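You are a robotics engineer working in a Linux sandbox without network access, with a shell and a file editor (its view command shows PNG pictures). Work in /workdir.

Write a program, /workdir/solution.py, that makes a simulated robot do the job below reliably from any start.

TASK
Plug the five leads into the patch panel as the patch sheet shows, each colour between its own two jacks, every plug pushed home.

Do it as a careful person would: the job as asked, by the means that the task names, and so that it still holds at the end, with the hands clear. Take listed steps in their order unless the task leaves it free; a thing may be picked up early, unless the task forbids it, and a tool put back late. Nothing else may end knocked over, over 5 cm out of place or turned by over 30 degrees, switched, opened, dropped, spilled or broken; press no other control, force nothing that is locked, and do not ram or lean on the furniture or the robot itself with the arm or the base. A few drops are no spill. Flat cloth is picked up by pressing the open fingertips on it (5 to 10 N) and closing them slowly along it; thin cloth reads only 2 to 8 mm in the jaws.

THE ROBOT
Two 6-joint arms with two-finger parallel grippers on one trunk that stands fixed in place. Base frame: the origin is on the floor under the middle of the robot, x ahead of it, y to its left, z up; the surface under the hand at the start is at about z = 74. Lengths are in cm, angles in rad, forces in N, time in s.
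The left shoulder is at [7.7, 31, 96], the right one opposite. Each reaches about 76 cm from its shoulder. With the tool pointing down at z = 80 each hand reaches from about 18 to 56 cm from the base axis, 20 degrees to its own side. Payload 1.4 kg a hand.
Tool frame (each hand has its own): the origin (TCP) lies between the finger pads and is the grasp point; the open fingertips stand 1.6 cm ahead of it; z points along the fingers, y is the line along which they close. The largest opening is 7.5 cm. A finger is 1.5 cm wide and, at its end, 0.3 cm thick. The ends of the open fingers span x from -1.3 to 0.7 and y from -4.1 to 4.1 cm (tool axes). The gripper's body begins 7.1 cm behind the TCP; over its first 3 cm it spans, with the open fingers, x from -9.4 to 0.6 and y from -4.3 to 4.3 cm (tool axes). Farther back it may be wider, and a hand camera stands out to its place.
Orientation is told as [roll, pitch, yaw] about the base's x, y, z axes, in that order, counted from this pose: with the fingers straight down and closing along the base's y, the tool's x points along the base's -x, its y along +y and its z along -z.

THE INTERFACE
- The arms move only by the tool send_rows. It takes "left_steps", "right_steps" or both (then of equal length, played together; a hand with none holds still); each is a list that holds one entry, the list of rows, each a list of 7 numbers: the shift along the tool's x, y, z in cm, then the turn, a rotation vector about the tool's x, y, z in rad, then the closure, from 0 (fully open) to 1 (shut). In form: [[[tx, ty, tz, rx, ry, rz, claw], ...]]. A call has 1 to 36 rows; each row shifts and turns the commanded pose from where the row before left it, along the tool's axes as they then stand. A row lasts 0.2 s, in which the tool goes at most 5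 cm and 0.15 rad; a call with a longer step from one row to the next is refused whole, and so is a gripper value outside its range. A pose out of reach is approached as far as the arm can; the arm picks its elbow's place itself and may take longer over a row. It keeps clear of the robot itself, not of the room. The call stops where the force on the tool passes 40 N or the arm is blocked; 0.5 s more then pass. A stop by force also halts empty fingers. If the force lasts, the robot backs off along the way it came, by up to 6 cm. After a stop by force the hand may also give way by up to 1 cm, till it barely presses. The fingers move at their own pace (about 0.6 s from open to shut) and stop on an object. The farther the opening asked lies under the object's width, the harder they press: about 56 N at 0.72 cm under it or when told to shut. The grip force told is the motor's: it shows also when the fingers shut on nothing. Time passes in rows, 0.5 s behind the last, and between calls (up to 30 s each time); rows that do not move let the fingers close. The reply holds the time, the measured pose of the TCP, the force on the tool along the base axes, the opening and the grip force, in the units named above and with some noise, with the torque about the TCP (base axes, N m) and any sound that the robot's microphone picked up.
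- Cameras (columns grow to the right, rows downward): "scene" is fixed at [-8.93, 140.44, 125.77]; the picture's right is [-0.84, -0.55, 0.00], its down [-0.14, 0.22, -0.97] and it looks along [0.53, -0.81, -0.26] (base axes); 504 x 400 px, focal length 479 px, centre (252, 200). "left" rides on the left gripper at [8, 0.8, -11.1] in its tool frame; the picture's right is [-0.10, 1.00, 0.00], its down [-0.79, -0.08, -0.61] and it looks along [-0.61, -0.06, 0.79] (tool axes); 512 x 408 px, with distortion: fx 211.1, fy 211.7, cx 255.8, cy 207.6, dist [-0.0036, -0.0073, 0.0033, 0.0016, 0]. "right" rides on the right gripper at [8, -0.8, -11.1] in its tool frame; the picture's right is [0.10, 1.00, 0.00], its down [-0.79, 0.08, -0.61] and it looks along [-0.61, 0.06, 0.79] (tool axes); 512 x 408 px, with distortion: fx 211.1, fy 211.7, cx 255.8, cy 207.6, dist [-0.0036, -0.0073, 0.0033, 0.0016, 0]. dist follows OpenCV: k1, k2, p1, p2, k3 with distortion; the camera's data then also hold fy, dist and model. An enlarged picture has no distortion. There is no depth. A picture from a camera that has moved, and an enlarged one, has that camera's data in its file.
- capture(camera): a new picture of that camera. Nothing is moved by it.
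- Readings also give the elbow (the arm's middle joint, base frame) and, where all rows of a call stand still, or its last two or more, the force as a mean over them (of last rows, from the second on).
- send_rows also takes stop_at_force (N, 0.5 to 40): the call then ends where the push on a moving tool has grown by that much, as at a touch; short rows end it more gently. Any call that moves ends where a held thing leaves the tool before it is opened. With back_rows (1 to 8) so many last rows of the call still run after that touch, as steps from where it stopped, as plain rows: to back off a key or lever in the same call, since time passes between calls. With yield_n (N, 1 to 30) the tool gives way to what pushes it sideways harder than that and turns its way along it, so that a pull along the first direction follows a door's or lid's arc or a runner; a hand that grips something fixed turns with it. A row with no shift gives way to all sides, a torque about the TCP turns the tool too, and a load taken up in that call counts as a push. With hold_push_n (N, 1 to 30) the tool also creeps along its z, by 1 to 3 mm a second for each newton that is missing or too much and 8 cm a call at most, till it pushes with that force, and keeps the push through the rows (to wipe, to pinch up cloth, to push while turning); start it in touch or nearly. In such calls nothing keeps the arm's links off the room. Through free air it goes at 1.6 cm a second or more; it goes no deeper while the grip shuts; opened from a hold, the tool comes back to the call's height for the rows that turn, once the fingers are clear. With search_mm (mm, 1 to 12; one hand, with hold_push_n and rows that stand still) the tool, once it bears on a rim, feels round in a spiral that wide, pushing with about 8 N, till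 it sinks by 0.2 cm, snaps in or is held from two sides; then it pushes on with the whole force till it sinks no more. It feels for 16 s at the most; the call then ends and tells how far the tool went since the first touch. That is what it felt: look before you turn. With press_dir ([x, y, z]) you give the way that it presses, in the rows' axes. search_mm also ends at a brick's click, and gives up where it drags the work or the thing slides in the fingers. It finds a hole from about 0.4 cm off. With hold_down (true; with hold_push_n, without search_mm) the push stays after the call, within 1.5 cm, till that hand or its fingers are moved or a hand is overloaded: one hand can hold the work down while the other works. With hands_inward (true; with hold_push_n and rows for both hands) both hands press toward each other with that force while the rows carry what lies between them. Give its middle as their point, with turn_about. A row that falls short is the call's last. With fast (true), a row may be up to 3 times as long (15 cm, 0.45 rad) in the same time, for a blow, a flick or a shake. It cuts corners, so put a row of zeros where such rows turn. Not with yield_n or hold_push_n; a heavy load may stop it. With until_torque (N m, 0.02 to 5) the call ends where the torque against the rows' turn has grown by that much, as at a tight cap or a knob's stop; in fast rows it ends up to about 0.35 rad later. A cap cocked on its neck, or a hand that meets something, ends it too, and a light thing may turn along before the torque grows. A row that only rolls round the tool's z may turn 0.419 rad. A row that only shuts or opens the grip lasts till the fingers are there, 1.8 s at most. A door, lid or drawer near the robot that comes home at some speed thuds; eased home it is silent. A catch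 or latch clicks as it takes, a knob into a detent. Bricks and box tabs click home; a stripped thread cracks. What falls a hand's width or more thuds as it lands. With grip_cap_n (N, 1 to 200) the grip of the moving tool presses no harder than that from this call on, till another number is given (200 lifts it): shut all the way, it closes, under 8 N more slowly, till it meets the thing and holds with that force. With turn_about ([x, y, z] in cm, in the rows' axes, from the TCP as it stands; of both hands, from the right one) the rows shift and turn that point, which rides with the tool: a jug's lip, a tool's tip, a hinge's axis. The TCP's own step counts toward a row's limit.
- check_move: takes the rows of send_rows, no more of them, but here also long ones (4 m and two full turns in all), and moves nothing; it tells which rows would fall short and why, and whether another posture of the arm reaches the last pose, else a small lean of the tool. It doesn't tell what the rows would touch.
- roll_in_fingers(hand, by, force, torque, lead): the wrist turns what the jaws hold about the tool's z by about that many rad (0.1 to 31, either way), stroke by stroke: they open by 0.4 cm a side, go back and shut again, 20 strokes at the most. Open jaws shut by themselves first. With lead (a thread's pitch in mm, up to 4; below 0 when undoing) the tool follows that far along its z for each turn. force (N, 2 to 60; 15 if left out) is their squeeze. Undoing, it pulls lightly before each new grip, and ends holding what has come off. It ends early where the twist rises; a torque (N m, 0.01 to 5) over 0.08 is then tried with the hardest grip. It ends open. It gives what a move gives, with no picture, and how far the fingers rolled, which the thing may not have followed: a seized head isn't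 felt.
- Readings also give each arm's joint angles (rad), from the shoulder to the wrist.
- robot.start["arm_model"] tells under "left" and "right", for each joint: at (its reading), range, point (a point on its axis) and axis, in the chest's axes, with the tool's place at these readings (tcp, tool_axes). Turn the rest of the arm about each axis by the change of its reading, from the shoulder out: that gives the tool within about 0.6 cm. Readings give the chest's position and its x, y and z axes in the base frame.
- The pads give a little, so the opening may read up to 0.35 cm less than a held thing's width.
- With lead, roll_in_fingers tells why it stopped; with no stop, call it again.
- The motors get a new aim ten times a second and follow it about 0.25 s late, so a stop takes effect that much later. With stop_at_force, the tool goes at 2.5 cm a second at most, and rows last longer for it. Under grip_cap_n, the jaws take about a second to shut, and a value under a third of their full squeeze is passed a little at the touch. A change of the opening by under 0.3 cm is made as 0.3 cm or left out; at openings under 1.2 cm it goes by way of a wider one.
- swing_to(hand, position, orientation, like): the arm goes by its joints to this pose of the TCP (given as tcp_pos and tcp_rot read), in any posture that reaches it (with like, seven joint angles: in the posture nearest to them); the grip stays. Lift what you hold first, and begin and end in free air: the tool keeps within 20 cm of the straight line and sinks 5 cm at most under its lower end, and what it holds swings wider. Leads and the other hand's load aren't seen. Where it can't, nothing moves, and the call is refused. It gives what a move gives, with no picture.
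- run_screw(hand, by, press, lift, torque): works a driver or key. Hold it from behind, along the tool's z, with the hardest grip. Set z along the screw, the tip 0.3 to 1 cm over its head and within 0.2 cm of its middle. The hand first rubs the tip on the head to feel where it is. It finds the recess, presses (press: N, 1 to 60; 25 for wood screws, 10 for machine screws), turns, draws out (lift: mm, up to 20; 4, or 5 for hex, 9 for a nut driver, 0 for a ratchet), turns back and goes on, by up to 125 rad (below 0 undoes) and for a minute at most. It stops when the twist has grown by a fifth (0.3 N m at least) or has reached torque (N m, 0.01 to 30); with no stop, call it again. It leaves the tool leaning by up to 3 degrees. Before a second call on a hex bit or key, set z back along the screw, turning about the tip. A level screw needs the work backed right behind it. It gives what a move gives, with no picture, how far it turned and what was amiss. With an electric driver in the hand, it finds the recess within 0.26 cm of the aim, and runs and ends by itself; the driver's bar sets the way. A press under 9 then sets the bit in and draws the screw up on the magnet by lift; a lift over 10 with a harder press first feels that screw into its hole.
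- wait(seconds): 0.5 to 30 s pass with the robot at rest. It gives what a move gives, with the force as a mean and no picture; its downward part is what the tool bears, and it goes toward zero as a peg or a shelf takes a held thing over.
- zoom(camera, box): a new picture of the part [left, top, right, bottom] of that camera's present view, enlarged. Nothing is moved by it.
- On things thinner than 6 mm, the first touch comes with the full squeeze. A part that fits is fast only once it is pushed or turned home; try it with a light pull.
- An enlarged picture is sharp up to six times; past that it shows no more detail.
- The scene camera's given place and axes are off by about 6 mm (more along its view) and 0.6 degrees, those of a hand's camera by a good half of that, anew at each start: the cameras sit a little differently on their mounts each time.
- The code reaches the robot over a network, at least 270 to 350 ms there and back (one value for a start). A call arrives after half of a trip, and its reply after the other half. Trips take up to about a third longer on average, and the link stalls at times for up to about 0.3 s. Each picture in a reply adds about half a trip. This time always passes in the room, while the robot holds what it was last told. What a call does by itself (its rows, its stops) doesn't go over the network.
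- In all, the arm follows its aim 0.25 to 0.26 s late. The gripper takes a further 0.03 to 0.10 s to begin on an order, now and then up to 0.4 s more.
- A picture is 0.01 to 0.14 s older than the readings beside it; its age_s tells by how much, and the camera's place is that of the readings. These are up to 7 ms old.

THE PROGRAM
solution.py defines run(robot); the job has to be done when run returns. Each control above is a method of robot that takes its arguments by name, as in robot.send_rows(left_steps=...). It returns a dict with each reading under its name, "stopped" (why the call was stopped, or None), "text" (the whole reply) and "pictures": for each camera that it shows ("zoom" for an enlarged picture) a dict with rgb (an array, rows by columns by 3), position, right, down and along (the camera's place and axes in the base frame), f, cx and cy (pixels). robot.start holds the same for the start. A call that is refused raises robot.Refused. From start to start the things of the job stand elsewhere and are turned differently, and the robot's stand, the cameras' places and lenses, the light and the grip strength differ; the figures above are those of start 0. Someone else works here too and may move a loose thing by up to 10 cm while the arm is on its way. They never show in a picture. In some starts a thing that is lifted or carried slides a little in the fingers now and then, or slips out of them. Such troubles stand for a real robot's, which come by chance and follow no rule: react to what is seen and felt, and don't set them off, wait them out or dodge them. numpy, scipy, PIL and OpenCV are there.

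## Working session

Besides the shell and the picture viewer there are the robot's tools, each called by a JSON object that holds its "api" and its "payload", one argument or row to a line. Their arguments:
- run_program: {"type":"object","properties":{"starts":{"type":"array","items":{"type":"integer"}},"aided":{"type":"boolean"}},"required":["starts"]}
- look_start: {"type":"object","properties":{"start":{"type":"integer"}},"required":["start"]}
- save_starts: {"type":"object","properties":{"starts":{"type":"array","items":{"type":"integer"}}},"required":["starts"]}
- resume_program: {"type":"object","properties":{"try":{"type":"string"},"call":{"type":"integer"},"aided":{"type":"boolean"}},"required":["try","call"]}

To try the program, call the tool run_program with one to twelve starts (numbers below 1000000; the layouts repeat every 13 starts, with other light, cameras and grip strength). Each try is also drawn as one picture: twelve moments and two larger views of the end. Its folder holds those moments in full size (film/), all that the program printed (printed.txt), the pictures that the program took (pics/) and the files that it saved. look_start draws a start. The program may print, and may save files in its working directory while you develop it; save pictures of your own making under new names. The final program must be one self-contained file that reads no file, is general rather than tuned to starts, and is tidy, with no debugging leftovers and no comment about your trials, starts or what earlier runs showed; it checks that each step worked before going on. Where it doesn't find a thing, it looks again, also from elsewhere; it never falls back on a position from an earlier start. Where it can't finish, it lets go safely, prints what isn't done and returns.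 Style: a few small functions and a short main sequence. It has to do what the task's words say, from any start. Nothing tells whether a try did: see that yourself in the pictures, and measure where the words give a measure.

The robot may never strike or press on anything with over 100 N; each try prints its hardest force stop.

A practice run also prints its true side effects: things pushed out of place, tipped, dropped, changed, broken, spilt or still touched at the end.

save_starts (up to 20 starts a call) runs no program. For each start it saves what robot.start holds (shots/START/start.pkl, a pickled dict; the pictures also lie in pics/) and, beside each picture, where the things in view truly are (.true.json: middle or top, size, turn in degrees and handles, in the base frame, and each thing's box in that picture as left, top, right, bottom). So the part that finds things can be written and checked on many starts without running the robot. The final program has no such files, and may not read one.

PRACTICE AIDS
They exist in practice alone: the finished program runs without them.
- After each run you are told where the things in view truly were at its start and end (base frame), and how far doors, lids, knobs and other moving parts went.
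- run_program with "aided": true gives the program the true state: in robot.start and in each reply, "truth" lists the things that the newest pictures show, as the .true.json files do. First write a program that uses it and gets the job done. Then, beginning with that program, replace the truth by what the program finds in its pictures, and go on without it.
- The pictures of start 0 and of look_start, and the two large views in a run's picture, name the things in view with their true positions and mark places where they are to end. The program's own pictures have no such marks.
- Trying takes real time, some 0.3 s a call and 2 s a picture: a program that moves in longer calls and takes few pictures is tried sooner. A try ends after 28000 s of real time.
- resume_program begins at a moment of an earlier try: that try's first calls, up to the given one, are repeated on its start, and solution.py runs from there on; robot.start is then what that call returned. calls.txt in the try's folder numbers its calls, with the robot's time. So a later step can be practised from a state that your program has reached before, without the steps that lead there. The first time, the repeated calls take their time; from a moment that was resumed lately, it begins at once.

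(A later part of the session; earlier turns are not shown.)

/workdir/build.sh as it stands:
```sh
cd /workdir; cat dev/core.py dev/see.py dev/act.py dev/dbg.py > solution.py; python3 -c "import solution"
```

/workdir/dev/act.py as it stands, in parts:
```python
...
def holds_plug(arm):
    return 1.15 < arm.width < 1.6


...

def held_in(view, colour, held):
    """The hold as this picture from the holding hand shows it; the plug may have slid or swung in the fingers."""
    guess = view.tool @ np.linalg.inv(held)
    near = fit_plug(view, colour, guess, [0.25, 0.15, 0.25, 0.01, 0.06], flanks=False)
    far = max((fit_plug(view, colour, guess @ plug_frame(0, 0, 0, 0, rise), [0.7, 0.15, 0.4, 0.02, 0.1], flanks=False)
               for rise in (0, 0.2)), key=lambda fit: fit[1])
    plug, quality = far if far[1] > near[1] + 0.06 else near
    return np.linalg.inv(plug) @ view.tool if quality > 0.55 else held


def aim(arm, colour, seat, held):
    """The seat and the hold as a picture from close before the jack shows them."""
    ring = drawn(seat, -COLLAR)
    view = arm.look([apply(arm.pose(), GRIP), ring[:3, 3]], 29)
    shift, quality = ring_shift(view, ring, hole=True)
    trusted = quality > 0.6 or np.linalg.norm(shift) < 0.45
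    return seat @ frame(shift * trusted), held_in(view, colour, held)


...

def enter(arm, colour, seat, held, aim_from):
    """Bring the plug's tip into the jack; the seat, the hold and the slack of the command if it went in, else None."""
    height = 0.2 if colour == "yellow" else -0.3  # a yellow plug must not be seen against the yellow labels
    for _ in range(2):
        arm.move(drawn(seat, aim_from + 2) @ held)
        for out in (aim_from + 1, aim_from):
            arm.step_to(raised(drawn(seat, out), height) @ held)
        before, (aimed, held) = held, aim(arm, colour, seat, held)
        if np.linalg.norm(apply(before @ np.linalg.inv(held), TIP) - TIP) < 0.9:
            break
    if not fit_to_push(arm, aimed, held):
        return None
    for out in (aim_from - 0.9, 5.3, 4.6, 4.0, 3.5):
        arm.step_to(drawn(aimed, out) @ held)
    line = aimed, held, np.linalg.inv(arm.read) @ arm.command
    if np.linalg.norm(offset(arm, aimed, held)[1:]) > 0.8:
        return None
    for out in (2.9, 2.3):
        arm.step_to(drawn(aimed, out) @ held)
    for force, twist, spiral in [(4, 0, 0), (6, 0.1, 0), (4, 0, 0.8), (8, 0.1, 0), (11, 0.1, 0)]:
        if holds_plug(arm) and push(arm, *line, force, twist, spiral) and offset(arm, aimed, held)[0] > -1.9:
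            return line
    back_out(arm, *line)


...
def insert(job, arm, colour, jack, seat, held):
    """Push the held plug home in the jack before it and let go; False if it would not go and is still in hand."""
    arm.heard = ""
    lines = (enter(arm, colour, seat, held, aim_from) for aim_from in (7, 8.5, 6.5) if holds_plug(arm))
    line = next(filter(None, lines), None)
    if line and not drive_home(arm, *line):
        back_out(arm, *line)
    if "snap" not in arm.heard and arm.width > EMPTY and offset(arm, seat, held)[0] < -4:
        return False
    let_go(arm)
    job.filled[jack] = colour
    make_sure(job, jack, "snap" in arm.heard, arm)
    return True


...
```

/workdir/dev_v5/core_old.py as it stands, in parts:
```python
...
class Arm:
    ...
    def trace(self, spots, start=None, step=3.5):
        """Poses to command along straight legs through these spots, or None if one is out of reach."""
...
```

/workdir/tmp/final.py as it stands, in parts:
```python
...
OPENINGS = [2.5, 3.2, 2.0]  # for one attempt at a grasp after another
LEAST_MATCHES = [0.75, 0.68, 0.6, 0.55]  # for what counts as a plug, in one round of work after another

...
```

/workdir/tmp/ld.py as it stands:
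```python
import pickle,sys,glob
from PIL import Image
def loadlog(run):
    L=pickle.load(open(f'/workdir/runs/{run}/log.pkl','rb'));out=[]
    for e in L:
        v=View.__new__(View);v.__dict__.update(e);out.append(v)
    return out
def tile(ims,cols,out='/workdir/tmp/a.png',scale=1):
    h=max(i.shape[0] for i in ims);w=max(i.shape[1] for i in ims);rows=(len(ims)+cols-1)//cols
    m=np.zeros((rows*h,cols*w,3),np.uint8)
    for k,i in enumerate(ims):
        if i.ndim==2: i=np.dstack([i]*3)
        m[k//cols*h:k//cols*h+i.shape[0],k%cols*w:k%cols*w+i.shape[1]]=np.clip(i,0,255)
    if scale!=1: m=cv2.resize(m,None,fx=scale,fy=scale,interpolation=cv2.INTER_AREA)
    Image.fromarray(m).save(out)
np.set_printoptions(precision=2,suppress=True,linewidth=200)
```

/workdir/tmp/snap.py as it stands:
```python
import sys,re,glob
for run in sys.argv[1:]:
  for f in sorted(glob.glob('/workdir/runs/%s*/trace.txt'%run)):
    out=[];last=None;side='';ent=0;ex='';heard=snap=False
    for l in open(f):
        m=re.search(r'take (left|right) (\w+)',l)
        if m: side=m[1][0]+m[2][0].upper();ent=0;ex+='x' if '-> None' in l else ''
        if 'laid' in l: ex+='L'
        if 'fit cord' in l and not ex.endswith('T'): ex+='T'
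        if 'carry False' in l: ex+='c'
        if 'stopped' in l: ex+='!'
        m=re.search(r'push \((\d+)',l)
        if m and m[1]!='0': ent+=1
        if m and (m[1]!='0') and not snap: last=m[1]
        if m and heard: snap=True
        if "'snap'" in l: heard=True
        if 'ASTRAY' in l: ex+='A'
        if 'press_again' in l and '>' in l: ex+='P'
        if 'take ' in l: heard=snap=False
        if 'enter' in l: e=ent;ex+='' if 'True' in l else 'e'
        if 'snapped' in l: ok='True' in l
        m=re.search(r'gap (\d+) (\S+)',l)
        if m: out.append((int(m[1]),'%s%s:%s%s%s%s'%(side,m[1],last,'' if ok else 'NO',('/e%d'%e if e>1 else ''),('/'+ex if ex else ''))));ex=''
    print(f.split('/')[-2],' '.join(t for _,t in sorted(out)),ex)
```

View /workdir/tmp/a.png

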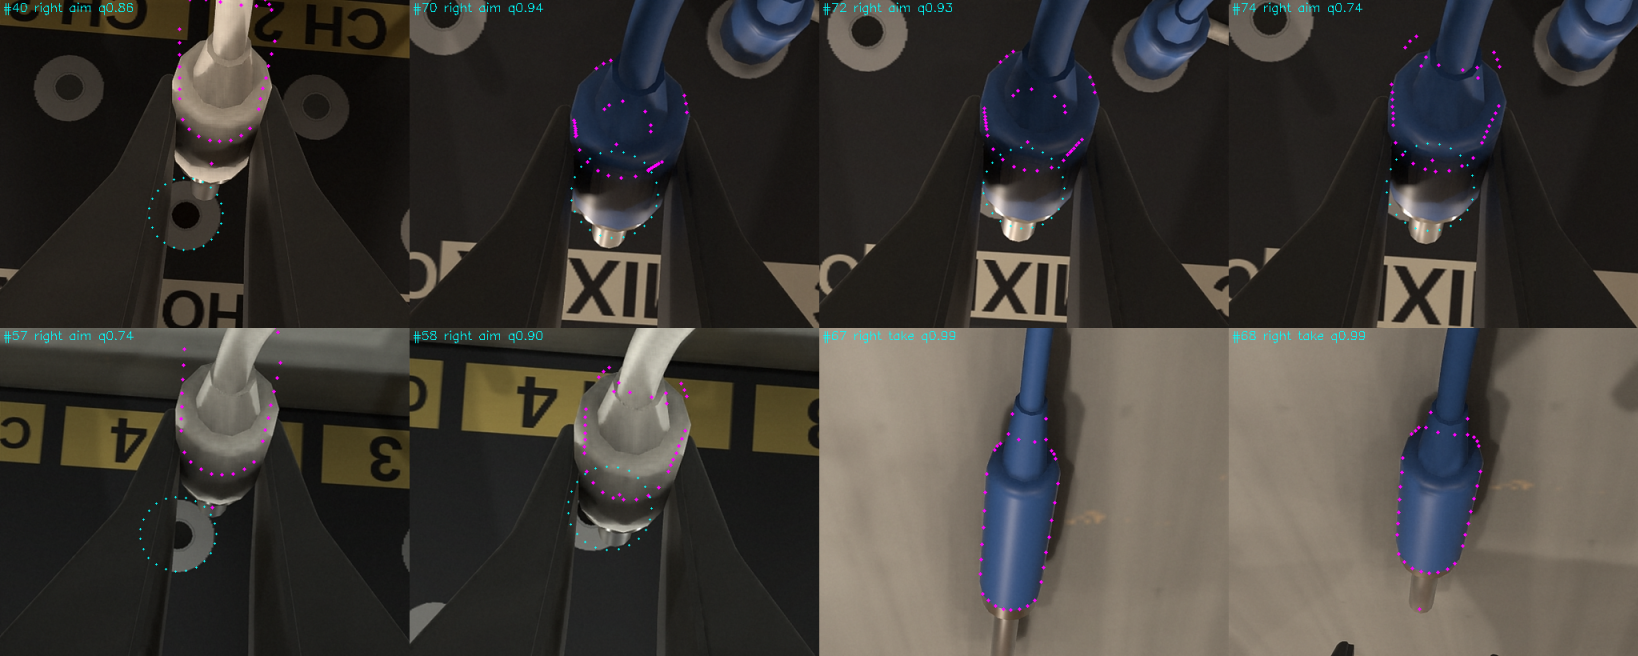

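```bash
cd /workdir && cat > tmp/t51.py <<'EOF'
import sys,glob,re,numpy as np
rows=[]
for p in sys.argv[1:]:
  for d in sorted(glob.glob('/workdir/runs/%s_start*'%p)):
    aims=[];push=0;cur=[]
    for l in open(d+'/trace.txt'):
        m=re.search(r'fit aim (\w+) #(\d+) <.*> q(-?[\d.]+) d \[(.*?)\] \[(.*?)\]',l)
        if m:
            cur.append((m.group(1),int(m.group(2)),float(m.group(3)),np.array(m.group(4).split(),float),np.array(m.group(5).split(),float)))
            if len(cur)==3:
                near=cur[0];k=1 if cur[1][2]>=cur[2][2] else 2;far=cur[k]
                c,off=(far,(-.2 if k==2 else 0)) if far[2]>near[2]+.06 else (near,0)
                pitch=c[4][1]+off;tip=c[3][2]-5*np.sin(pitch)
                aims.append((c[0],c[1],c is far,near[2],far[2],c[3][0],tip,pitch));cur=[];push=0
        elif ' push (' in l and aims: push+=1
        elif ' enter ' in l and aims:
            rows.append((d.split('/')[-1],aims,push,'True' in l));aims=[]
print(len(rows))
for r in rows:
    a=r[1][0]
    if abs(a[6])>.55 or a[2]: print(r[0],a[0],'#%d'%a[1],'far' if a[2] else 'near','q %.2f %.2f x %.2f tipz %.2f pitch %.2f'%a[3:],'then',['%.2f'%b[6] for b in r[1][1:]],'pushes',r[2],r[3])
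t=np.array([r[1][0][6] for r in rows if r[3] and r[2]<=2]);print(np.percentile(t,[1,5,25,50,75,95,99]))
EOF
python3 tmp/t51.py 024 027 028 029
```

```text
284
024_start16 red #65 near q 0.81 0.83 x 0.05 tipz -0.61 pitch 0.06 then [] pushes 4 True
024_start18 white #55 far q 0.69 0.88 x -1.30 tipz -0.44 pitch -0.05 then ['0.09'] pushes 0 False
024_start18 red #64 near q 0.89 0.89 x 0.11 tipz -0.57 pitch 0.06 then [] pushes 4 True
024_start18 yellow #91 near q 0.85 0.87 x -0.11 tipz 0.60 pitch -0.08 then [] pushes 5 False
024_start18 yellow #92 near q 0.90 0.88 x -0.06 tipz 0.69 pitch -0.10 then [] pushes 5 False
024_start18 yellow #93 far q 0.78 0.88 x 0.32 tipz 0.76 pitch -0.15 then [] pushes 5 False
024_start18 yellow #105 far q 0.86 0.93 x 0.27 tipz -0.02 pitch -0.02 then [] pushes 1 True
024_start20 green #74 near q 0.94 0.94 x 0.01 tipz -0.65 pitch 0.07 then [] pushes 5 False
024_start20 green #75 near q 0.83 0.85 x 0.13 tipz -0.56 pitch 0.09 then [] pushes 5 False
024_start24 white #182 far q -0.25 0.77 x -0.07 tipz -1.15 pitch 0.16 then ['-0.36'] pushes 3 True
024_start24 white #224 far q 0.58 0.66 x -0.38 tipz 1.15 pitch -0.26 then ['1.44'] pushes 0 False
027_start27 white #40 far q 0.60 0.91 x -0.20 tipz -0.26 pitch -0.04 then [] pushes 0 False
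027_start27 white #41 near q 0.88 0.88 x -0.11 tipz -0.56 pitch 0.03 then [] pushes 6 False
027_start27 white #42 near q 0.91 0.91 x -0.14 tipz -0.65 pitch 0.04 then [] pushes 2 True
027_start27 red #74 near q 0.90 0.91 x 0.02 tipz -0.57 pitch 0.06 then [] pushes 2 True
027_start27 red #80 near q 0.87 0.91 x 0.09 tipz -0.74 pitch 0.13 then [] pushes 6 False
027_start27 red #81 near q 0.86 0.89 x 0.06 tipz -0.77 pitch 0.14 then [] pushes 1 True
027_start29 white #73 far q 0.76 0.84 x -0.75 tipz 1.28 pitch -0.28 then ['0.14'] pushes 6 False
027_start29 red #95 near q 0.82 0.84 x 0.12 tipz -0.61 pitch 0.06 then [] pushes 2 True
027_start33 green #74 near q 0.86 0.87 x 0.05 tipz -0.76 pitch 0.08 then [] pushes 5 True
028_start29 red #65 near q 0.77 0.77 x 0.11 tipz -0.87 pitch 0.09 then [] pushes 2 True
028_start35 white #45 far q -0.48 0.21 x -0.34 tipz -0.25 pitch 0.01 then [] pushes 1 True
028_start35 red #86 far q 0.86 0.92 x -0.12 tipz -0.12 pitch 0.08 then [] pushes 1 True
028_start35 yellow #107 near q 0.88 0.90 x -0.12 tipz 0.75 pitch -0.11 then [] pushes 6 False
029_start40 white #40 far q 0.61 0.86 x -0.47 tipz -0.01 pitch -0.08 then [] pushes 0 False
029_start40 white #41 near q 0.88 0.88 x -0.11 tipz -0.61 pitch 0.04 then [] pushes 2 True
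029_start40 white #47 far q 0.92 0.99 x 0.44 tipz -0.06 pitch -0.02 then [] pushes 1 True
029_start40 blue #69 far q 0.01 0.94 x -0.08 tipz -1.15 pitch 0.21 then ['-0.33'] pushes 6 False
029_start40 blue #71 far q -0.30 0.90 x 0.03 tipz -1.16 pitch 0.20 then ['-0.25'] pushes 6 False
029_start40 blue #73 far q 0.12 0.94 x -0.03 tipz -0.95 pitch 0.15 then ['-0.31'] pushes 6 False
029_start40 red #92 near q 0.89 0.88 x 0.06 tipz -0.77 pitch 0.14 then [] pushes 1 True
029_start41 green #82 near q 0.90 0.93 x 0.08 tipz -0.58 pitch 0.06 then [] pushes 2 True
029_start42 red #63 near q 0.94 0.94 x 0.09 tipz -0.67 pitch 0.07 then [] pushes 2 True
029_start44 white #57 near q 0.98 0.98 x 0.02 tipz -1.08 pitch 0.14 then ['-0.07'] pushes 1 True
029_start44 red #75 near q 0.94 0.95 x -0.02 tipz -0.64 pitch 0.08 then [] pushes 4 True
[-0.76771557 -0.50986552 -0.26994667 -0.1199775   0.04000083  0.29198383
  0.40517094]
```

```bash
cd /workdir && python3 - <<'EOF'
def sub(path, pairs):
    s=open(path).read()
    for a,b in pairs:
        assert s.count(a)==1,(path,a,s.count(a))
        s=s.replace(a,b)
    open(path,'w').write(s)
sub('dev/act.py',[
('''def aim(arm, colour, seat, held):
    """The seat and the hold as a picture from close before the jack shows them."""
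''','''def aim(arm, colour, seat, held, refit):
    """The seat and, with refit, the hold as a picture from close before the jack shows them."""
'''),
('''held_in(view, colour, held)


def offset''','''held_in(view, colour, held) if refit else held


def offset'''),
('def enter(arm, colour, seat, held, aim_from):','def enter(arm, colour, seat, held, aim_from, refit):'),
('aim(arm, colour, seat, held)\n        if np','aim(arm, colour, seat, held, refit)\n        if np'),
('''    lines = (enter(arm, colour, seat, held, aim_from) for aim_from in (7, 8.5, 6.5) if holds_plug(arm))
''','''    lines = (enter(arm, colour, seat, held, *attempt) for attempt in ENTRIES if holds_plug(arm))
'''),
])
sub('dev/core.py',[('''LEAST_MATCHES =''','''ENTRIES = [(7, True), (8.5, False), (6.5, True)]  # for each attempt: how far out to aim, and whether to refit the hold
LEAST_MATCHES =''')])
EOF
cat dev/core.py dev/see.py dev/act.py > tmp/final.py && python3 tmp/lint.py tmp/final.py; awk 'length>120{print FNR": "$0}' tmp/final.py; sh build.sh; python3 -c "exec(open('solution.py').read())"; rm -rf dev_v6; cp -r dev dev_v6
```

```text
unused []
long outline 29
```

{"api": "run_program", "payload": {
  "starts": [45,46,47,48,49,50,51,52,53,54,55,56]
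}}

```text
start 45: the program ran to its end; ended at 949 s after 533 calls; force stops 0; side effects: none; picture: runs/032_start45/film.png
truly, at the start (base frame, cm): red patch lead middle [30.9, -23.9, 74.5]; red jack plug middle [41.3, -13.8, 74.7], turned 136.0 degrees; red jack plug middle [43.1, -18.1, 74.8], turned 108.0 degrees; yellow patch lead middle [29.5, -40.7, 74.3]; yellow jack plug middle [41.5, -32.7, 74.7], turned -66.0 degrees; yellow jack plug middle [43.4, -37.1, 74.7], turned -66.0 degrees; green patch lead middle [37.4, 48.9, 74.3]; green jack plug middle [48.8, 57.7, 74.7], turned -62.0 degrees; green jack plug middle [51.0, 53.5, 74.7], turned -62.0 degrees; blue patch lead middle [29.0, 38.9, 74.3]; blue jack plug middle [42.7, 34.4, 74.7], turned -118.0 degrees; blue jack plug middle [40.4, 30.1, 74.7], turned -118.0 degrees; white patch lead middle [30.1, -6.2, 74.5]; white jack plug middle [24.4, 6.8, 74.7], turned -155.0 degrees; white jack plug middle [29.2, 7.5, 74.8], turned 179.0 degrees
truly, at the end (base frame, cm): red patch lead middle [34.2, 16.2, 77.5]; red jack plug middle [47.1, 10.7, 77.8], turned 90.0 degrees; red jack plug middle [47.1, 21.2, 81.2], turned -89.0 degrees; yellow patch lead middle [33.9, 21.9, 79.3]; yellow jack plug middle [47.1, 17.7, 77.8], turned -90.0 degrees; yellow jack plug middle [47.1, 28.2, 81.2], turned -90.0 degrees; green patch lead middle [35.2, 16.0, 77.3]; green jack plug middle [47.1, 7.2, 81.2], turned -90.0 degrees; green jack plug middle [47.1, 24.7, 77.8], turned -90.0 degrees; blue patch lead middle [33.5, -5.2, 76.9]; blue jack plug middle [47.1, -6.8, 81.2], turned -90.0 degrees; blue jack plug middle [47.1, -3.3, 77.8], turned -90.0 degrees; white patch lead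 middle [33.7, 10.5, 76.9]; white jack plug middle [47.1, 3.7, 77.8], turned 90.0 degrees; white jack plug middle [47.1, 14.2, 81.2], turned 90.0 degrees
home 10

start 46: the program ran to its end; ended at 1002 s after 532 calls; force stops 0; side effects: none; picture: runs/032_start46/film.png
truly, at the start (base frame, cm): red patch lead middle [42.6, -38.0, 74.3]; red jack plug middle [54.2, -29.4, 74.7], turned -63.0 degrees; red jack plug middle [56.4, -33.7, 74.7], turned -63.0 degrees; yellow patch lead middle [42.6, -49.1, 73.9]; yellow jack plug middle [54.3, -40.8, 74.7], turned -63.0 degrees; yellow jack plug middle [56.5, -45.1, 74.7], turned -63.0 degrees; green patch lead middle [42.7, 49.9, 74.3]; green jack plug middle [56.6, 46.2, 74.7], turned -114.0 degrees; green jack plug middle [54.6, 41.8, 74.7], turned -114.0 degrees; blue patch lead middle [26.6, 39.1, 74.3]; blue jack plug middle [40.7, 35.9, 74.7], turned -112.0 degrees; blue jack plug middle [38.8, 31.5, 74.7], turned -112.0 degrees; white patch lead middle [43.7, 9.0, 74.3]; white jack plug middle [38.3, 22.4, 74.7], turned 13.0 degrees; white jack plug middle [43.0, 23.4, 74.7], turned 13.0 degrees
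truly, at the end (base frame, cm): red patch lead middle [34.6, 11.9, 76.4]; red jack plug middle [47.1, 5.7, 77.8], turned -90.0 degrees; red jack plug middle [47.1, 16.2, 81.2], turned -90.0 degrees; yellow patch lead middle [34.1, 18.0, 77.5]; yellow jack plug middle [47.1, 12.7, 77.8], turned -90.0 degrees; yellow jack plug middle [47.1, 23.2, 81.2], turned -90.0 degrees; green patch lead middle [35.0, 10.7, 77.4]; green jack plug middle [47.1, 2.2, 81.2], turned -90.0 degrees; green jack plug middle [47.1, 19.7, 77.8], turned -90.0 degrees; blue patch lead middle [33.7, -11.6, 77.0]; blue jack plug middle [47.1, -11.8, 81.2], turned -90.0 degrees; blue jack plug middle [47.1, -8.3, 77.8], turned -90.0 degrees; white patch lead middle [37.8, 1.6, 76.1]; white jack plug middle [47.1, 9.2, 81.2], turned -90.0 degrees; white jack plug middle [47.1, -1.3, 77.8], turned -90.0 degrees
home 10

start 47: the program ran to its end; ended at 964 s after 525 calls; force stops 0; side effects: none; picture: runs/032_start47/film.png
truly, at the start (base frame, cm): red patch lead middle [27.1, -9.7, 74.4]; red jack plug middle [39.9, -16.2, 74.7], turned -126.0 degrees; red jack plug middle [36.8, -20.3, 74.7], turned -126.0 degrees; yellow patch lead middle [43.2, -37.4, 74.3]; yellow jack plug middle [57.2, -40.7, 74.7], turned -113.0 degrees; yellow jack plug middle [55.3, -45.2, 74.7], turned -113.0 degrees; green patch lead middle [48.6, 41.3, 74.3]; green jack plug middle [58.4, 51.9, 74.7], turned -55.0 degrees; green jack plug middle [61.3, 48.1, 74.7], turned -53.0 degrees; blue patch lead middle [39.8, 41.3, 74.6]; blue jack plug middle [53.7, 38.3, 74.7], turned -111.0 degrees; blue jack plug middle [52.7, 34.6, 74.7], turned -113.0 degrees; white patch lead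 middle [31.7, 0.2, 74.7]; white jack plug middle [37.3, 13.0, 74.7], turned 162.0 degrees; white jack plug middle [39.4, 11.8, 74.9], turned 139.0 degrees
truly, at the end (base frame, cm): red patch lead middle [34.8, 9.0, 77.2]; red jack plug middle [47.1, 5.7, 77.8], turned -90.0 degrees; red jack plug middle [47.1, 16.2, 81.2], turned -90.0 degrees; yellow patch lead middle [33.4, 18.0, 77.4]; yellow jack plug middle [47.1, 23.2, 81.2], turned -90.0 degrees; yellow jack plug middle [47.1, 12.7, 77.8], turned -90.0 degrees; green patch lead middle [35.2, 10.7, 77.1]; green jack plug middle [47.1, 2.2, 81.2], turned -90.0 degrees; green jack plug middle [47.1, 19.7, 77.8], turned -90.0 degrees; blue patch lead middle [33.6, -9.9, 77.0]; blue jack plug middle [47.1, -11.8, 81.2], turned -90.0 degrees; blue jack plug middle [47.1, -8.3, 77.8], turned -90.0 degrees; white patch lead middle [34.2, 6.7, 77.2]; white jack plug middle [47.1, -1.3, 77.8], turned 89.0 degrees; white jack plug middle [47.1, 9.2, 81.2], turned 90.0 degrees
home 10

start 48: the program ran to its end; ended at 1248 s after 648 calls; force stops 0; side effects: none; picture: runs/032_start48/film.png
truly, at the start (base frame, cm): red patch lead middle [43.9, -22.7, 74.3]; red jack plug middle [56.2, -30.2, 74.7], turned -112.0 degrees; yellow patch lead middle [30.3, -36.7, 74.3]; yellow jack plug middle [44.6, -37.7, 74.7], turned -103.0 degrees; yellow jack plug middle [43.5, -42.3, 74.7], turned -103.0 degrees; green patch lead middle [29.1, 46.5, 74.3]; green jack plug middle [43.5, 46.2, 74.7], turned -100.0 degrees; green jack plug middle [42.7, 41.5, 74.7], turned -100.0 degrees; blue patch lead middle [28.1, 33.9, 74.3]; blue jack plug middle [42.5, 34.5, 74.7], turned -98.0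 degrees; blue jack plug middle [41.9, 29.7, 74.7], turned -98.0 degrees; white patch lead middle [30.4, 10.4, 74.3]; white jack plug middle [24.5, 23.5, 74.7], turned 15.0 degrees; white jack plug middle [29.1, 24.8, 74.7], turned 15.0 degrees
truly, at the end (base frame, cm): red patch lead middle [36.2, 14.3, 76.3]; red jack plug middle [47.1, 16.2, 81.2], turned -90.0 degrees; red jack plug middle [47.1, 5.7, 77.8], turned -91.0 degrees; yellow patch lead middle [34.3, 18.3, 77.1]; yellow jack plug middle [47.1, 12.7, 77.8], turned -90.0 degrees; yellow jack plug middle [47.1, 23.2, 81.2], turned -90.0 degrees; green patch lead middle [35.3, 10.5, 77.0]; green jack plug middle [47.1, 2.2, 81.2], turned -90.0 degrees; green jack plug middle [47.1, 19.7, 77.8], turned -90.0 degrees; blue patch lead middle [33.6, -10.0, 76.9]; blue jack plug middle [47.1, -11.8, 81.2], turned -90.0 degrees; blue jack plug middle [47.1, -8.3, 77.8], turned -90.0 degrees; white patch lead middle [43.3, -2.1, 77.1]; white jack plug middle [47.1, 9.2, 81.2], turned -90.0 degrees; white jack plug middle [47.1, -1.3, 77.8], turned 90.0 degrees
home 10

start 49: the program ran to its end; ended at 1034 s after 539 calls; force stops 0; side effects: none; picture: runs/032_start49/film.png
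truly, at the start (base frame, cm): red patch lead middle [45.0, -33.1, 74.3]; red jack plug middle [58.9, -29.6, 74.7], turned -85.0 degrees; red jack plug middle [59.3, -34.4, 74.7], turned -85.0 degrees; yellow patch lead middle [37.8, -45.5, 74.3]; yellow jack plug middle [48.9, -36.4, 74.8], turned -60.0 degrees; yellow jack plug middle [51.3, -40.7, 74.7], turned -61.0 degrees; green patch lead middle [44.5, 50.4, 74.3]; green jack plug middle [58.9, 49.6, 74.7], turned -103.0 degrees; green jack plug middle [57.8, 44.9, 74.7], turned -103.0 degrees; blue patch lead middle [26.3, 28.4, 74.3]; blue jack plug middle [38.6, 35.8, 74.7], turned -69.0 degrees; blue jack plug middle [40.4, 31.4, 74.7], turned -69.0 degrees; white patch lead middle [31.3, -9.5, 74.3]; white jack plug middle [29.1, 4.7, 74.7], turned -1.0 degrees; white jack plug middle [33.9, 4.6, 74.7], turned -1.0 degrees
truly, at the end (base frame, cm): red patch lead middle [34.3, 11.6, 76.7]; red jack plug middle [47.1, 5.7, 77.8], turned -90.0 degrees; red jack plug middle [47.1, 16.2, 81.2], turned -90.0 degrees; yellow patch lead middle [34.1, 17.8, 77.4]; yellow jack plug middle [47.1, 12.7, 77.8], turned -90.0 degrees; yellow jack plug middle [47.1, 23.2, 81.2], turned -90.0 degrees; green patch lead middle [35.0, 10.7, 78.0]; green jack plug middle [47.1, 2.2, 81.2], turned -91.0 degrees; green jack plug middle [47.1, 19.7, 77.8], turned -90.0 degrees; blue patch lead middle [33.7, -11.5, 77.0]; blue jack plug middle [47.1, -11.8, 81.2], turned -90.0 degrees; blue jack plug middle [47.1, -8.3, 77.8], turned -90.0 degrees; white patch lead middle [34.5, 4.8, 76.4]; white jack plug middle [47.1, -1.3, 77.8], turned -90.0 degrees; white jack plug middle [47.1, 9.2, 81.2], turned -90.0 degrees
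home 10

start 50: the program ran to its end; ended at 1077 s after 575 calls; force stops 0; side effects: none; picture: runs/032_start50/film.png
truly, at the start (base frame, cm): red patch lead middle [42.6, -28.3, 74.3]; red jack plug middle [56.9, -26.3, 74.7], turned -91.0 degrees; red jack plug middle [56.8, -31.1, 74.7], turned -91.0 degrees; yellow patch lead middle [42.3, -47.7, 74.3]; yellow jack plug middle [55.2, -41.5, 74.7], turned -73.0 degrees; yellow jack plug middle [56.6, -46.1, 74.7], turned -73.0 degrees; green patch lead middle [34.4, 53.6, 74.3]; green jack plug middle [48.7, 52.1, 74.7], turned -105.0 degrees; green jack plug middle [47.5, 47.5, 74.7], turned -105.0 degrees; blue patch lead middle [27.7, 36.3, 74.3]; blue jack plug middle [42.0, 37.9, 74.7], turned -93.0 degrees; blue jack plug middle [41.7, 33.1, 74.7], turned -93.0 degrees; white patch lead middle [26.4, 9.4, 74.3]; white jack plug middle [28.9, 23.6, 74.7], turned -19.0 degrees; white jack plug middle [33.4, 22.0, 74.7], turned -19.0 degrees
truly, at the end (base frame, cm): red patch lead middle [34.2, 10.6, 77.1]; red jack plug middle [47.1, 5.7, 77.8], turned -90.0 degrees; red jack plug middle [47.1, 16.2, 81.2], turned -90.0 degrees; yellow patch lead middle [34.0, 17.7, 78.4]; yellow jack plug middle [47.1, 12.7, 77.8], turned -90.0 degrees; yellow jack plug middle [47.1, 23.2, 81.2], turned -90.0 degrees; green patch lead middle [35.2, 10.7, 77.2]; green jack plug middle [47.1, 2.2, 81.2], turned -90.0 degrees; green jack plug middle [47.1, 19.7, 77.8], turned -90.0 degrees; blue patch lead middle [33.7, -11.4, 77.0]; blue jack plug middle [47.1, -11.8, 81.2], turned -90.0 degrees; blue jack plug middle [47.1, -8.3, 77.8], turned -90.0 degrees; white patch lead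 middle [35.0, 3.6, 76.4]; white jack plug middle [47.1, -1.3, 77.8], turned -90.0 degrees; white jack plug middle [47.1, 9.2, 81.2], turned -90.0 degrees
home 10

start 51: the program ran to its end; ended at 1013 s after 558 calls; force stops 0; side effects: none; picture: runs/032_start51/film.png
truly, at the start (base frame, cm): red patch lead middle [27.2, -24.4, 74.3]; red jack plug middle [37.9, -14.8, 74.7], turned -57.0 degrees; red jack plug middle [40.5, -18.9, 74.7], turned -57.0 degrees; yellow patch lead middle [43.2, -30.9, 74.3]; yellow jack plug middle [57.2, -34.3, 74.7], turned -94.0 degrees; green patch lead middle [32.4, 42.5, 74.3]; green jack plug middle [46.2, 46.5, 74.7], turned -83.0 degrees; green jack plug middle [46.7, 41.7, 74.7], turned -83.0 degrees; blue patch lead middle [45.4, 39.5, 74.3]; blue jack plug middle [59.7, 42.6, 74.7], turned -106.0 degrees; blue jack plug middle [58.3, 38.0, 74.7], turned -106.0 degrees; white patch lead middle [42.2, 11.1, 74.3]; white jack plug middle [33.4, 22.4, 74.7], turned 30.0 degrees; white jack plug middle [37.5, 24.8, 74.7], turned 30.0 degrees
truly, at the end (base frame, cm): red patch lead middle [34.8, 13.0, 76.8]; red jack plug middle [47.1, 5.7, 77.8], turned -90.0 degrees; red jack plug middle [47.1, 16.2, 81.2], turned -90.0 degrees; yellow patch lead middle [34.4, 16.7, 77.1]; yellow jack plug middle [47.1, 12.7, 77.8], turned -90.0 degrees; yellow jack plug middle [47.1, 23.2, 81.2], turned -90.0 degrees; green patch lead middle [35.0, 10.7, 77.8]; green jack plug middle [47.1, 2.2, 81.2], turned -90.0 degrees; green jack plug middle [47.1, 19.7, 77.8], turned -90.0 degrees; blue patch lead middle [37.0, -16.5, 77.4]; blue jack plug middle [47.1, -11.8, 81.2], turned -90.0 degrees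; blue jack plug middle [47.1, -8.3, 77.8], turned -90.0 degrees; white patch lead middle [38.1, 1.9, 76.1]; white jack plug middle [47.1, 9.2, 81.2], turned -90.0 degrees; white jack plug middle [47.1, -1.3, 77.8], turned -90.0 degrees
home 10

start 52: the program ran to its end; ended at 991 s after 531 calls; force stops 0; side effects: none; picture: runs/032_start52/film.png
truly, at the start (base frame, cm): red patch lead middle [27.8, -30.3, 74.3]; red jack plug middle [42.0, -28.0, 74.7], turned -90.0 degrees; red jack plug middle [42.0, -32.8, 74.7], turned -90.0 degrees; yellow patch lead middle [42.5, -43.4, 74.3]; yellow jack plug middle [56.8, -44.6, 74.7], turned -104.0 degrees; yellow jack plug middle [55.7, -49.2, 74.7], turned -104.0 degrees; green patch lead middle [35.9, 40.5, 74.3]; green jack plug middle [49.7, 44.6, 74.7], turned -83.0 degrees; green jack plug middle [50.3, 39.9, 74.7], turned -83.0 degrees; blue patch lead middle [41.4, 30.6, 74.3]; blue jack plug middle [55.6, 32.9, 74.7], turned -90.0 degrees; blue jack plug middle [55.6, 28.1, 74.7], turned -90.0 degrees; white patch lead middle [30.4, -13.6, 74.3]; white jack plug middle [24.4, -0.5, 74.7], turned 15.0 degrees; white jack plug middle [29.0, 0.7, 74.7], turned 15.0 degrees
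truly, at the end (base frame, cm): red patch lead middle [34.2, 5.5, 77.2]; red jack plug middle [47.1, 0.7, 77.8], turned -90.0 degrees; red jack plug middle [47.1, 11.2, 81.2], turned -90.0 degrees; yellow patch lead middle [33.9, 12.6, 78.4]; yellow jack plug middle [47.1, 7.7, 77.8], turned -90.0 degrees; yellow jack plug middle [47.1, 18.2, 81.2], turned -90.0 degrees; green patch lead middle [35.2, 5.7, 77.2]; green jack plug middle [47.1, -2.8, 81.2], turned -90.0 degrees; green jack plug middle [47.1, 14.7, 77.8], turned -90.0 degrees; blue patch lead middle [34.6, -11.1, 77.7]; blue jack plug middle [47.1, -13.3, 77.8], turned -90.0 degrees; blue jack plug middle [47.1, -16.8, 81.2], turned 90.0 degrees; white patch lead middle [34.8, -3.5, 76.5]; white jack plug middle [47.1, -6.3, 77.8], turned -90.0 degrees; white jack plug middle [47.1, 4.2, 81.2], turned -90.0 degrees
home 10

start 53: the program ran to its end; ended at 1115 s after 596 calls; force stops 0; side effects: none; picture: runs/032_start53/film.png
truly, at the start (base frame, cm): red patch lead middle [46.8, -37.1, 74.4]; red jack plug middle [60.1, -31.6, 74.7], turned -78.0 degrees; red jack plug middle [61.1, -36.3, 74.7], turned -78.0 degrees; yellow patch lead middle [35.9, -41.8, 74.3]; yellow jack plug middle [48.7, -35.1, 74.7], turned -72.0 degrees; yellow jack plug middle [50.2, -39.7, 74.7], turned -72.0 degrees; green patch lead middle [38.3, 57.9, 73.8]; green jack plug middle [51.3, 51.6, 74.7], turned -127.0 degrees; green jack plug middle [48.4, 47.7, 74.7], turned -127.0 degrees; blue patch lead middle [29.1, 25.4, 74.3]; blue jack plug middle [40.7, 32.0, 74.7], turned -55.0 degrees; blue jack plug middle [43.5, 28.0, 74.7], turned -55.0 degrees; white patch lead middle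 [39.6, 10.4, 74.3]; white jack plug middle [29.7, 20.9, 74.7], turned 34.0 degrees; white jack plug middle [33.7, 23.6, 74.7], turned 34.0 degrees
truly, at the end (base frame, cm): red patch lead middle [34.7, 12.6, 76.7]; red jack plug middle [47.1, 5.7, 77.8], turned -90.0 degrees; red jack plug middle [47.1, 16.2, 81.2], turned -90.0 degrees; yellow patch lead middle [34.6, 16.5, 77.1]; yellow jack plug middle [47.1, 12.7, 77.8], turned -90.0 degrees; yellow jack plug middle [47.1, 23.2, 81.2], turned -90.0 degrees; green patch lead middle [35.1, 10.6, 77.6]; green jack plug middle [47.1, 2.2, 81.2], turned -90.0 degrees; green jack plug middle [47.1, 19.7, 77.8], turned -90.0 degrees; blue patch lead middle [33.8, -9.9, 76.9]; blue jack plug middle [47.1, -11.8, 81.2], turned -90.0 degrees; blue jack plug middle [47.1, -8.3, 77.8], turned -90.0 degrees; white patch lead middle [44.1, 0.3, 76.5]; white jack plug middle [47.1, 9.2, 81.2], turned -90.0 degrees; white jack plug middle [47.1, -1.3, 77.8], turned -90.0 degrees
home 10

start 54: the program ran to its end; ended at 1145 s after 607 calls; force stops 1, the hardest at 40 N; side effects: none; picture: runs/032_start54/film.png
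truly, at the start (base frame, cm): red patch lead middle [28.9, -23.9, 74.3]; red jack plug middle [43.1, -21.4, 74.7], turned -89.0 degrees; red jack plug middle [43.1, -26.2, 74.7], turned -89.0 degrees; yellow patch lead middle [46.0, -42.7, 74.2]; yellow jack plug middle [56.0, -32.3, 74.7], turned -53.0 degrees; yellow jack plug middle [58.9, -36.2, 74.7], turned -53.0 degrees; green patch lead middle [44.7, 43.8, 74.3]; green jack plug middle [59.0, 45.4, 74.7], turned -93.0 degrees; green jack plug middle [58.7, 40.6, 74.7], turned -93.0 degrees; blue patch lead middle [26.7, 32.4, 74.3]; blue jack plug middle [38.6, 40.5, 74.7], turned -65.0 degrees; blue jack plug middle [40.6, 36.2, 74.7], turned -65.0 degrees; white patch lead middle [36.9, 0.6, 74.3]; white jack plug middle [26.3, 10.3, 74.7], turned 38.0 degrees; white jack plug middle [30.0, 13.3, 74.7], turned 38.0 degrees
truly, at the end (base frame, cm): red patch lead middle [35.6, 15.9, 77.3]; red jack plug middle [47.1, 10.7, 77.8], turned -90.0 degrees; red jack plug middle [47.1, 21.2, 81.2], turned -90.0 degrees; yellow patch lead middle [34.3, 23.3, 77.0]; yellow jack plug middle [47.1, 17.7, 77.8], turned -90.0 degrees; yellow jack plug middle [47.1, 28.2, 81.2], turned -90.0 degrees; green patch lead middle [35.5, 16.1, 77.1]; green jack plug middle [47.1, 7.2, 81.2], turned -90.0 degrees; green jack plug middle [47.1, 24.7, 77.8], turned -90.0 degrees; blue patch lead middle [33.5, -5.3, 76.9]; blue jack plug middle [47.1, -6.8, 81.2], turned -90.0 degrees; blue jack plug middle [47.1, -3.3, 77.8], turned -90.0 degrees; white patch lead middle [34.5, 9.8, 76.5]; white jack plug middle [47.1, 3.7, 77.8], turned -90.0 degrees; white jack plug middle [47.1, 14.2, 81.2], turned -90.0 degrees
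home 10

start 55: the program ran to its end; ended at 1005 s after 528 calls; force stops 0; side effects: none; picture: runs/032_start55/film.png
truly, at the start (base frame, cm): red patch lead middle [44.6, -32.0, 74.3]; red jack plug middle [59.0, -31.4, 74.7], turned -97.0 degrees; red jack plug middle [58.4, -36.1, 74.7], turned -97.0 degrees; yellow patch lead middle [38.0, -49.7, 73.8]; yellow jack plug middle [49.7, -41.6, 74.7], turned -63.0 degrees; yellow jack plug middle [51.9, -45.9, 74.7], turned -64.0 degrees; green patch lead middle [35.3, 46.4, 74.3]; green jack plug middle [49.1, 50.3, 74.7], turned -83.0 degrees; green jack plug middle [49.6, 45.6, 74.7], turned -83.0 degrees; blue patch lead middle [29.9, 29.3, 74.3]; blue jack plug middle [43.3, 34.6, 74.7], turned -78.0 degrees; blue jack plug middle [44.3, 29.9, 74.7], turned -78.0 degrees; white patch lead middle [41.0, -6.8, 74.3]; white jack plug middle [35.5, 6.5, 74.7], turned 13.0 degrees; white jack plug middle [40.1, 7.6, 74.7], turned 13.0 degrees
truly, at the end (base frame, cm): red patch lead middle [34.5, 10.5, 76.9]; red jack plug middle [47.1, 5.7, 77.8], turned -90.0 degrees; red jack plug middle [47.1, 16.2, 81.2], turned -90.0 degrees; yellow patch lead middle [34.2, 18.3, 77.3]; yellow jack plug middle [47.1, 12.7, 77.8], turned -90.0 degrees; yellow jack plug middle [47.1, 23.2, 81.2], turned -90.0 degrees; green patch lead middle [35.3, 10.7, 77.2]; green jack plug middle [47.1, 2.2, 81.2], turned -90.0 degrees; green jack plug middle [47.1, 19.7, 77.8], turned -90.0 degrees; blue patch lead middle [33.7, -11.4, 76.9]; blue jack plug middle [47.1, -11.8, 81.2], turned -90.0 degrees; blue jack plug middle [47.1, -8.3, 77.8], turned -90.0 degrees; white patch lead middle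 [34.5, 4.6, 76.4]; white jack plug middle [47.1, -1.3, 77.8], turned -90.0 degrees; white jack plug middle [47.1, 9.2, 81.2], turned -90.0 degrees
home 10

start 56: the program ran to its end; ended at 1018 s after 548 calls; force stops 0; side effects: none; picture: runs/032_start56/film.png
truly, at the start (base frame, cm): red patch lead middle [39.2, -22.8, 74.3]; red jack plug middle [53.3, -25.2, 74.7], turned -109.0 degrees; red jack plug middle [51.8, -29.8, 74.7], turned -109.0 degrees; yellow patch lead middle [35.1, -47.4, 74.3]; yellow jack plug middle [46.7, -38.9, 74.7], turned -63.0 degrees; yellow jack plug middle [48.9, -43.2, 74.7], turned -63.0 degrees; green patch lead middle [28.1, 37.6, 74.3]; green jack plug middle [39.4, 46.3, 74.7], turned -60.0 degrees; green jack plug middle [41.6, 42.7, 74.7], turned -64.0 degrees; blue patch lead middle [40.2, 35.7, 74.3]; blue jack plug middle [53.9, 39.6, 74.7], turned -85.0 degrees; blue jack plug middle [54.6, 34.8, 74.7], turned -84.0 degrees; white patch lead middle [32.5, 5.6, 74.3]; white jack plug middle [23.9, 17.1, 74.7], turned 27.0 degrees; white jack plug middle [28.1, 19.3, 74.7], turned 27.0 degrees
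truly, at the end (base frame, cm): red patch lead middle [37.2, 13.5, 76.3]; red jack plug middle [47.1, 16.2, 81.2], turned -90.0 degrees; red jack plug middle [47.1, 5.7, 77.8], turned -90.0 degrees; yellow patch lead middle [34.4, 18.6, 77.0]; yellow jack plug middle [47.1, 12.7, 77.8], turned -90.0 degrees; yellow jack plug middle [47.1, 23.2, 81.2], turned -90.0 degrees; green patch lead middle [35.3, 10.5, 77.0]; green jack plug middle [47.1, 2.2, 81.2], turned -90.0 degrees; green jack plug middle [47.1, 19.7, 77.8], turned -90.0 degrees; blue patch lead middle [33.7, -9.0, 76.9]; blue jack plug middle [47.1, -11.8, 81.2], turned -90.0 degrees; blue jack plug middle [47.1, -8.3, 77.8], turned -90.0 degrees; white patch lead middle [42.9, -0.2, 76.1]; white jack plug middle [47.1, 9.2, 81.2], turned -90.0 degrees; white jack plug middle [47.1, -1.3, 77.8], turned -91.0 degrees
home 10
```

```bash
cd /workdir; python3 tmp/snap.py 032; grep -n "stopped" -B14 -A26 runs/032_start54/trace.txt | cut -c1-210
```

```text
032_start45 lY0:14 lR1:14 lW2:14/e2 lG3:14 lB5:18/e2 lG6:14 lY7:14/L rR8:18 rW9:14 lB10:14 
032_start46 lY0:18 lR1:18 rW2:18 lG3:18 lB5:14 lG6:14/e4 rY7:14/e2 rR8:14/e2 lW9:18/e2 lB10:14 
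032_start47 rY0:14/e2 lR1:14/e2 lW2:18 lG3:14 lB5:14 lG6:14/e3 lY7:14 lR8:14/e2 rW9:18 lB10:14/e2 
032_start48 lY0:14/e2 lR1:21/TL lW2:14/L lG3:18 lB5:18 lG6:10/e2 rY7:10/e2 rR8:18/e2 lW9:14/P rW9:28NO/! lB10:18 
032_start49 lY0:14/e2 lR1:14/e2 rW2:14 lG3:18/e2 lB5:14 lG6:14/e4 rY7:18/e2 rR8:14/e2 rW9:18 lB10:14 
032_start50 lY0:14 lR1:14 lW2:18 lG3:18/e2 lB5:14 lG6:18/e2 rY7:14 rR8:14 rW9:14/xxxL lB10:14 
032_start51 lY0:10/e7/e lR1:10/e2 rW2:14 lG3:14 lB5:14 lG6:14 rY7:18 rR8:14 rW9:18 lB10:14 
032_start52 lY0:14/e2 rR1:14 rW2:18 lG3:18 rB5:14/e2 lG6:18/e2 rY7:14 rR8:14 rW9:14 lB10:14 
032_start53 lY0:14 rR1:14/eL rW2:14 lG3:10/e2 rB5:18 lG6:14/e2 rY7:10/e2 rR8:18/e4 rW9:14 lB10:14 
032_start54 lY0:14/e2 lR1:14/!L rW2:14 lG3:18/e2 lB5:14 lG6:10/e4 lY7:14/e2/L rR8:18 rW9:14/e2 lB10:18/e2 
032_start55 lY0:14/e2 lR1:14 rW2:18 lG3:14 lB5:14 lG6:14 rY7:10/e2 rR8:14/e2 lW9:18 lB10:14 
032_start56 lY0:10/e2 lR1:14/e2 rW2:18 lG3:18 lB5:18 lG6:14/e2 rY7:14 rR8:14/e2 rW9:21/e2 lB10:14/e2 
163-  571      fit aim red #70 <38.6 21.4 80.6 y-1 r-3> q0.93 d [ 0.03 -0.01 -0.04] [ 0.    0.05 -0.01]
164-  571      fit aim red #70 <38.6 21.4 80.6 y-1 r-3> q0.93 d [ 0.03 -0.01 -0.05] [ 0.    0.05 -0.01]
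165-  571      fit aim red #70 <38.9 21.4 80.6 y-1 r-2> q0.93 d [ 0.29 -0.01 -0.18] [ 0.    0.24 -0.01]
166-  582      push (4, 0, 0) True [-1.84 -0.13  0.31] [-0.3 -0.4  0.1] [-8.1, -0.4, 3.1] 1.33 dev 2.6
167-  582      steps -0.57,0.43,-0.34 | 0.30,-0.09,0.21 | -0.23,0.08,-0.06 | -0.04,0.07,-0.02 | 0.12,-0.19,0.10 | -0.26,0.11,-0.22 | 0.21,0.05,0.32 | -0.07,-0.01,-0.00 | 0.06,0.01,0.01 | -0.10,0.13,-0.01 | 0.01
168-  582    enter True
169-  588      push (10,) True [-1.29  0.03 -0.2 ] [0.6 0.2 0. ] [-10.9, -1.1, 0.0] 1.33 dev 7.2
170-  594      push (14,) True [-0.5   0.08 -0.17] [0.6 0.1 0.3] [-9.5, -0.9, -2.1] 1.33 dev 9.9
171-  600      push (18,) True [1.83 0.03 1.62] [ 0.4 -4.4  1.1] [-18.5, 0.3, 2.7] 1.33 dev 10.6
172-  602      push (0,) True [0.52 0.01 0.48] [ 0.1 -0.4 -0.2] [-0.9, 0.4, 1.5] 1.33 dev 0.6
173-  602    snapped False
174-  608      push (-3,) True [-1.39  0.51 -1.57] [ 1.8  3.8 -0.7] [0.8, -1.4, 0.4] 1.33 dev 0.2
175-  610      push (0,) True [-4.15  0.27 -0.5 ] [ 0.6  1.1 -0.4] [1.5, -0.4, -0.9] 1.33 dev 0.5
176-  623    carry True T[32.31 37.07 78.35  0.   -0.7  -0.  ] 1.33 dev 0.3 0.5 0.3 0.2 0.1 1.1
177:  627    ! left lay_down {'stopped': 'stopped in row 2 (left hand): the force on the tool passed its limit at 40 N (the readings are from after the stop); the commanded pose is now the measured one'} [34.11
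178-  629    laid (<32.8 37.1 74.8 y-0 r0>, <35.6 -16.5 74.8 y-54 r0>) (<33.8 37.4 77.6 y-0 r2>)
179-  632     wide #71 left red 11 [37.69 40.91 93.87]
180-  632      verify red #72 <33.3 29.0 74.7 y-4 r4> q0.99
181-  632   plans 2 of ways l0.70:1:0.00 r0.70:1:0.45 l0.55:1:0.00 -> ('left', 1, 0.0)
182-  638      fit take red #73 <33.8 29.1 74.8 y1 r14> q0.99 d [0.53 0.14 0.  ] [ 0.01 -0.17  0.07]
183-  641      fit take red #74 <33.9 29.0 74.8 y0 r16> q0.99 d [ 0.07 -0.06 -0.  ] [-0.   -0.04 -0.  ]
184-  648      steps -0.22,0.32,-0.33 | -0.04,0.11,-0.03 | -0.20,0.07,0.08 | 0.32,0.07,0.11 | -0.18,0.11,-0.08 | -0.25,-0.01,-0.03
185-  648    take left red <33.3 29.0 74.7 y-4 r4> pitch,yaw [-0.7  0. ] -> [0.05 0.   0.31] 1.33
186-  655    carry True T[35.68 21.31 82.14  0.   -0.7  -0.  ] 1.33 dev 0.7 0.6 0.4 0.3 0.2
187-  659      ring #75 [ 0.    0.08 -0.15] q0.50
188-  659      fit aim red #75 <38.4 21.2 80.3 y-0 r-2> q0.79 d [-0.23 -0.   -0.64] [ 0.    0.05 -0.  ]
189-  659      fit aim red #75 <38.1 21.1 80.4 y0 r-5> q0.74 d [-0.59 -0.03 -0.45] [-0.   0.1  0. ]
190-  659      fit aim red #75 <38.6 21.1 81.4 y-0 r15> q0.93 d [ 0.01 -0.04  0.48] [-0.   -0.05 -0.  ]
191-  664      ring #76 [ 0.    0.08 -0.12] q0.98
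192-  664      fit aim red #76 <38.8 21.3 80.9 y-0 r0> q0.98 d [-0.07 -0.    0.05] [ 0.  0. -0.]
193-  664      fit aim red #76 <38.6 21.3 81.0 y-0 r-1> q0.98 d [-0.23  0.    0.15] [ 0.    0.02 -0.  ]
194-  664      fit aim red #76 <39.0 21.3 80.8 y0 r2> q0.98 d [ 0.12 -0.01 -0.11] [-0.    0.17  0.  ]
195-  675      push (4, 0, 0) True [-1.82  0.01  0.01] [ 0.1 -0.7 -0. ] [-5.2, 0.2, -0.7] 1.33 dev 3.5
196-  675      steps -0.53,0.09,-0.52 | 0.02,-0.15,0.16 | -0.14,0.03,-0.06 | 0.14,-0.01,0.12 | 0.00,-0.10,0.04 | 0.08,-0.00,-0.10 | -0.08,-0.12,0.05 | 0.03,0.12,0.10 | 0.02,-0.00,-0.04 | -0.02,-0.04,-0.02 | -0.
197-  675    enter True
198-  681      push (10,) True [-0.73  0.05  0.23] [ 0.7 -1.5  0.2] [-6.7, -0.9, 1.4] 1.36 dev 8.1
199-  687    ! left push {'heard': 'snap'} [45.54 21.47 82.03  0.02 -0.48 -0.01]
200-  687      push (14,) True [0.53 0.09 0.34] [ 1.1 -1.6  0.1] [-11.3, -0.7, 2.4] 1.36 dev 11.4
201-  693      push (18,) True [0.65 0.14 0.4 ] [ 1.3 -1.4  0.3] [-17.6, -0.6, 3.6] 1.36 dev 15.0
202-  695      push (0,) True [ 0.1  -0.01  0.19] [-0.  -0.3 -0.3] [-1.1, -0.7, 2.0] 1.36 dev 0.2
203-  695    snapped True
```

```bash
cd /workdir && sed -n 150,162p runs/032_start54/trace.txt | cut -c1-200; sed -n 177p runs/032_start54/trace.txt | cut -c200-; awk '$2>600 && $2<632' runs/032_start54/calls.txt | cut -c1-80 | tr '\n' ';'; python3 tmp/show.py -c3 -s0.9 032_start54 68 69 70 71 72 73
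```

```text
  524     wide #65 right red 12 [ 37.82 -23.08  94.42]
  524      verify red #66 <35.6 -16.5 74.8 y-54 r-2> q0.99
  524   plans 3 of ways l0.70:1:0.00 r0.70:1:0.45 l0.55:1:0.00 -> ('left', 1, 0.0)
  535      fit take red #67 <36.0 -17.2 74.7 y-54 r1> q0.99 d [ 0.75 -0.13  0.  ] [-0.   -0.05 -0.  ]
  539      fit take red #68 <36.1 -17.4 74.8 y-54 r2> q0.99 d [ 0.18 -0.01  0.  ] [ 0.   -0.02  0.  ]
  546      steps 0.18,0.09,-0.05 | 0.06,0.19,-0.09 | -0.34,0.29,-0.50 | -0.14,0.05,-0.03 | -0.08,-0.04,-0.00 | 0.26,-0.47,0.62
  546    take left red <35.6 -16.5 74.8 y-54 r-2> pitch,yaw [-0.7  0. ] -> [ 0.61 -0.    0.67] 1.36
  562    carry True T[36.25 21.31 82.5   0.   -0.7  -0.  ] 1.33 dev 0.7 0.6 0.4 0.3 0.3 0.3 0.3 0.2 0.4 0.4
  566      ring #69 [ 0.    0.05 -0.14] q0.87
  566      fit aim red #69 <39.0 21.2 80.8 y-0 r-8> q0.89 d [ 0.05 -0.06 -0.15] [-0.    0.15  0.  ]
  566      fit aim red #69 <38.8 21.2 80.9 y0 r-9> q0.89 d [-0.09 -0.05 -0.09] [-0.    0.16  0.01]
  566      fit aim red #69 <38.4 21.1 80.5 y-0 r12> q0.65 d [-0.62 -0.08 -0.31] [ 0.  0. -0.]
  571      ring #70 [ 0.    0.   -0.28] q0.75
 [34.11 37.22 76.88  0.   -0.77 -0.02]
317 601.8 s send_rows;318 608.1 s send_rows;319 609.5 s send_rows;320 611.3 s send_rows;321 614.9 s send_rows;322 616.5 s send_rows;323 618.2 s send_rows;324 619.9 s send_rows;325 621.5 s send_rows;326 622.9 s send_rows;327 625.8 s send_rows;328 627.1 s send_rows;329 629.3 s send_rows;330 631.8 s send_rows;
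```

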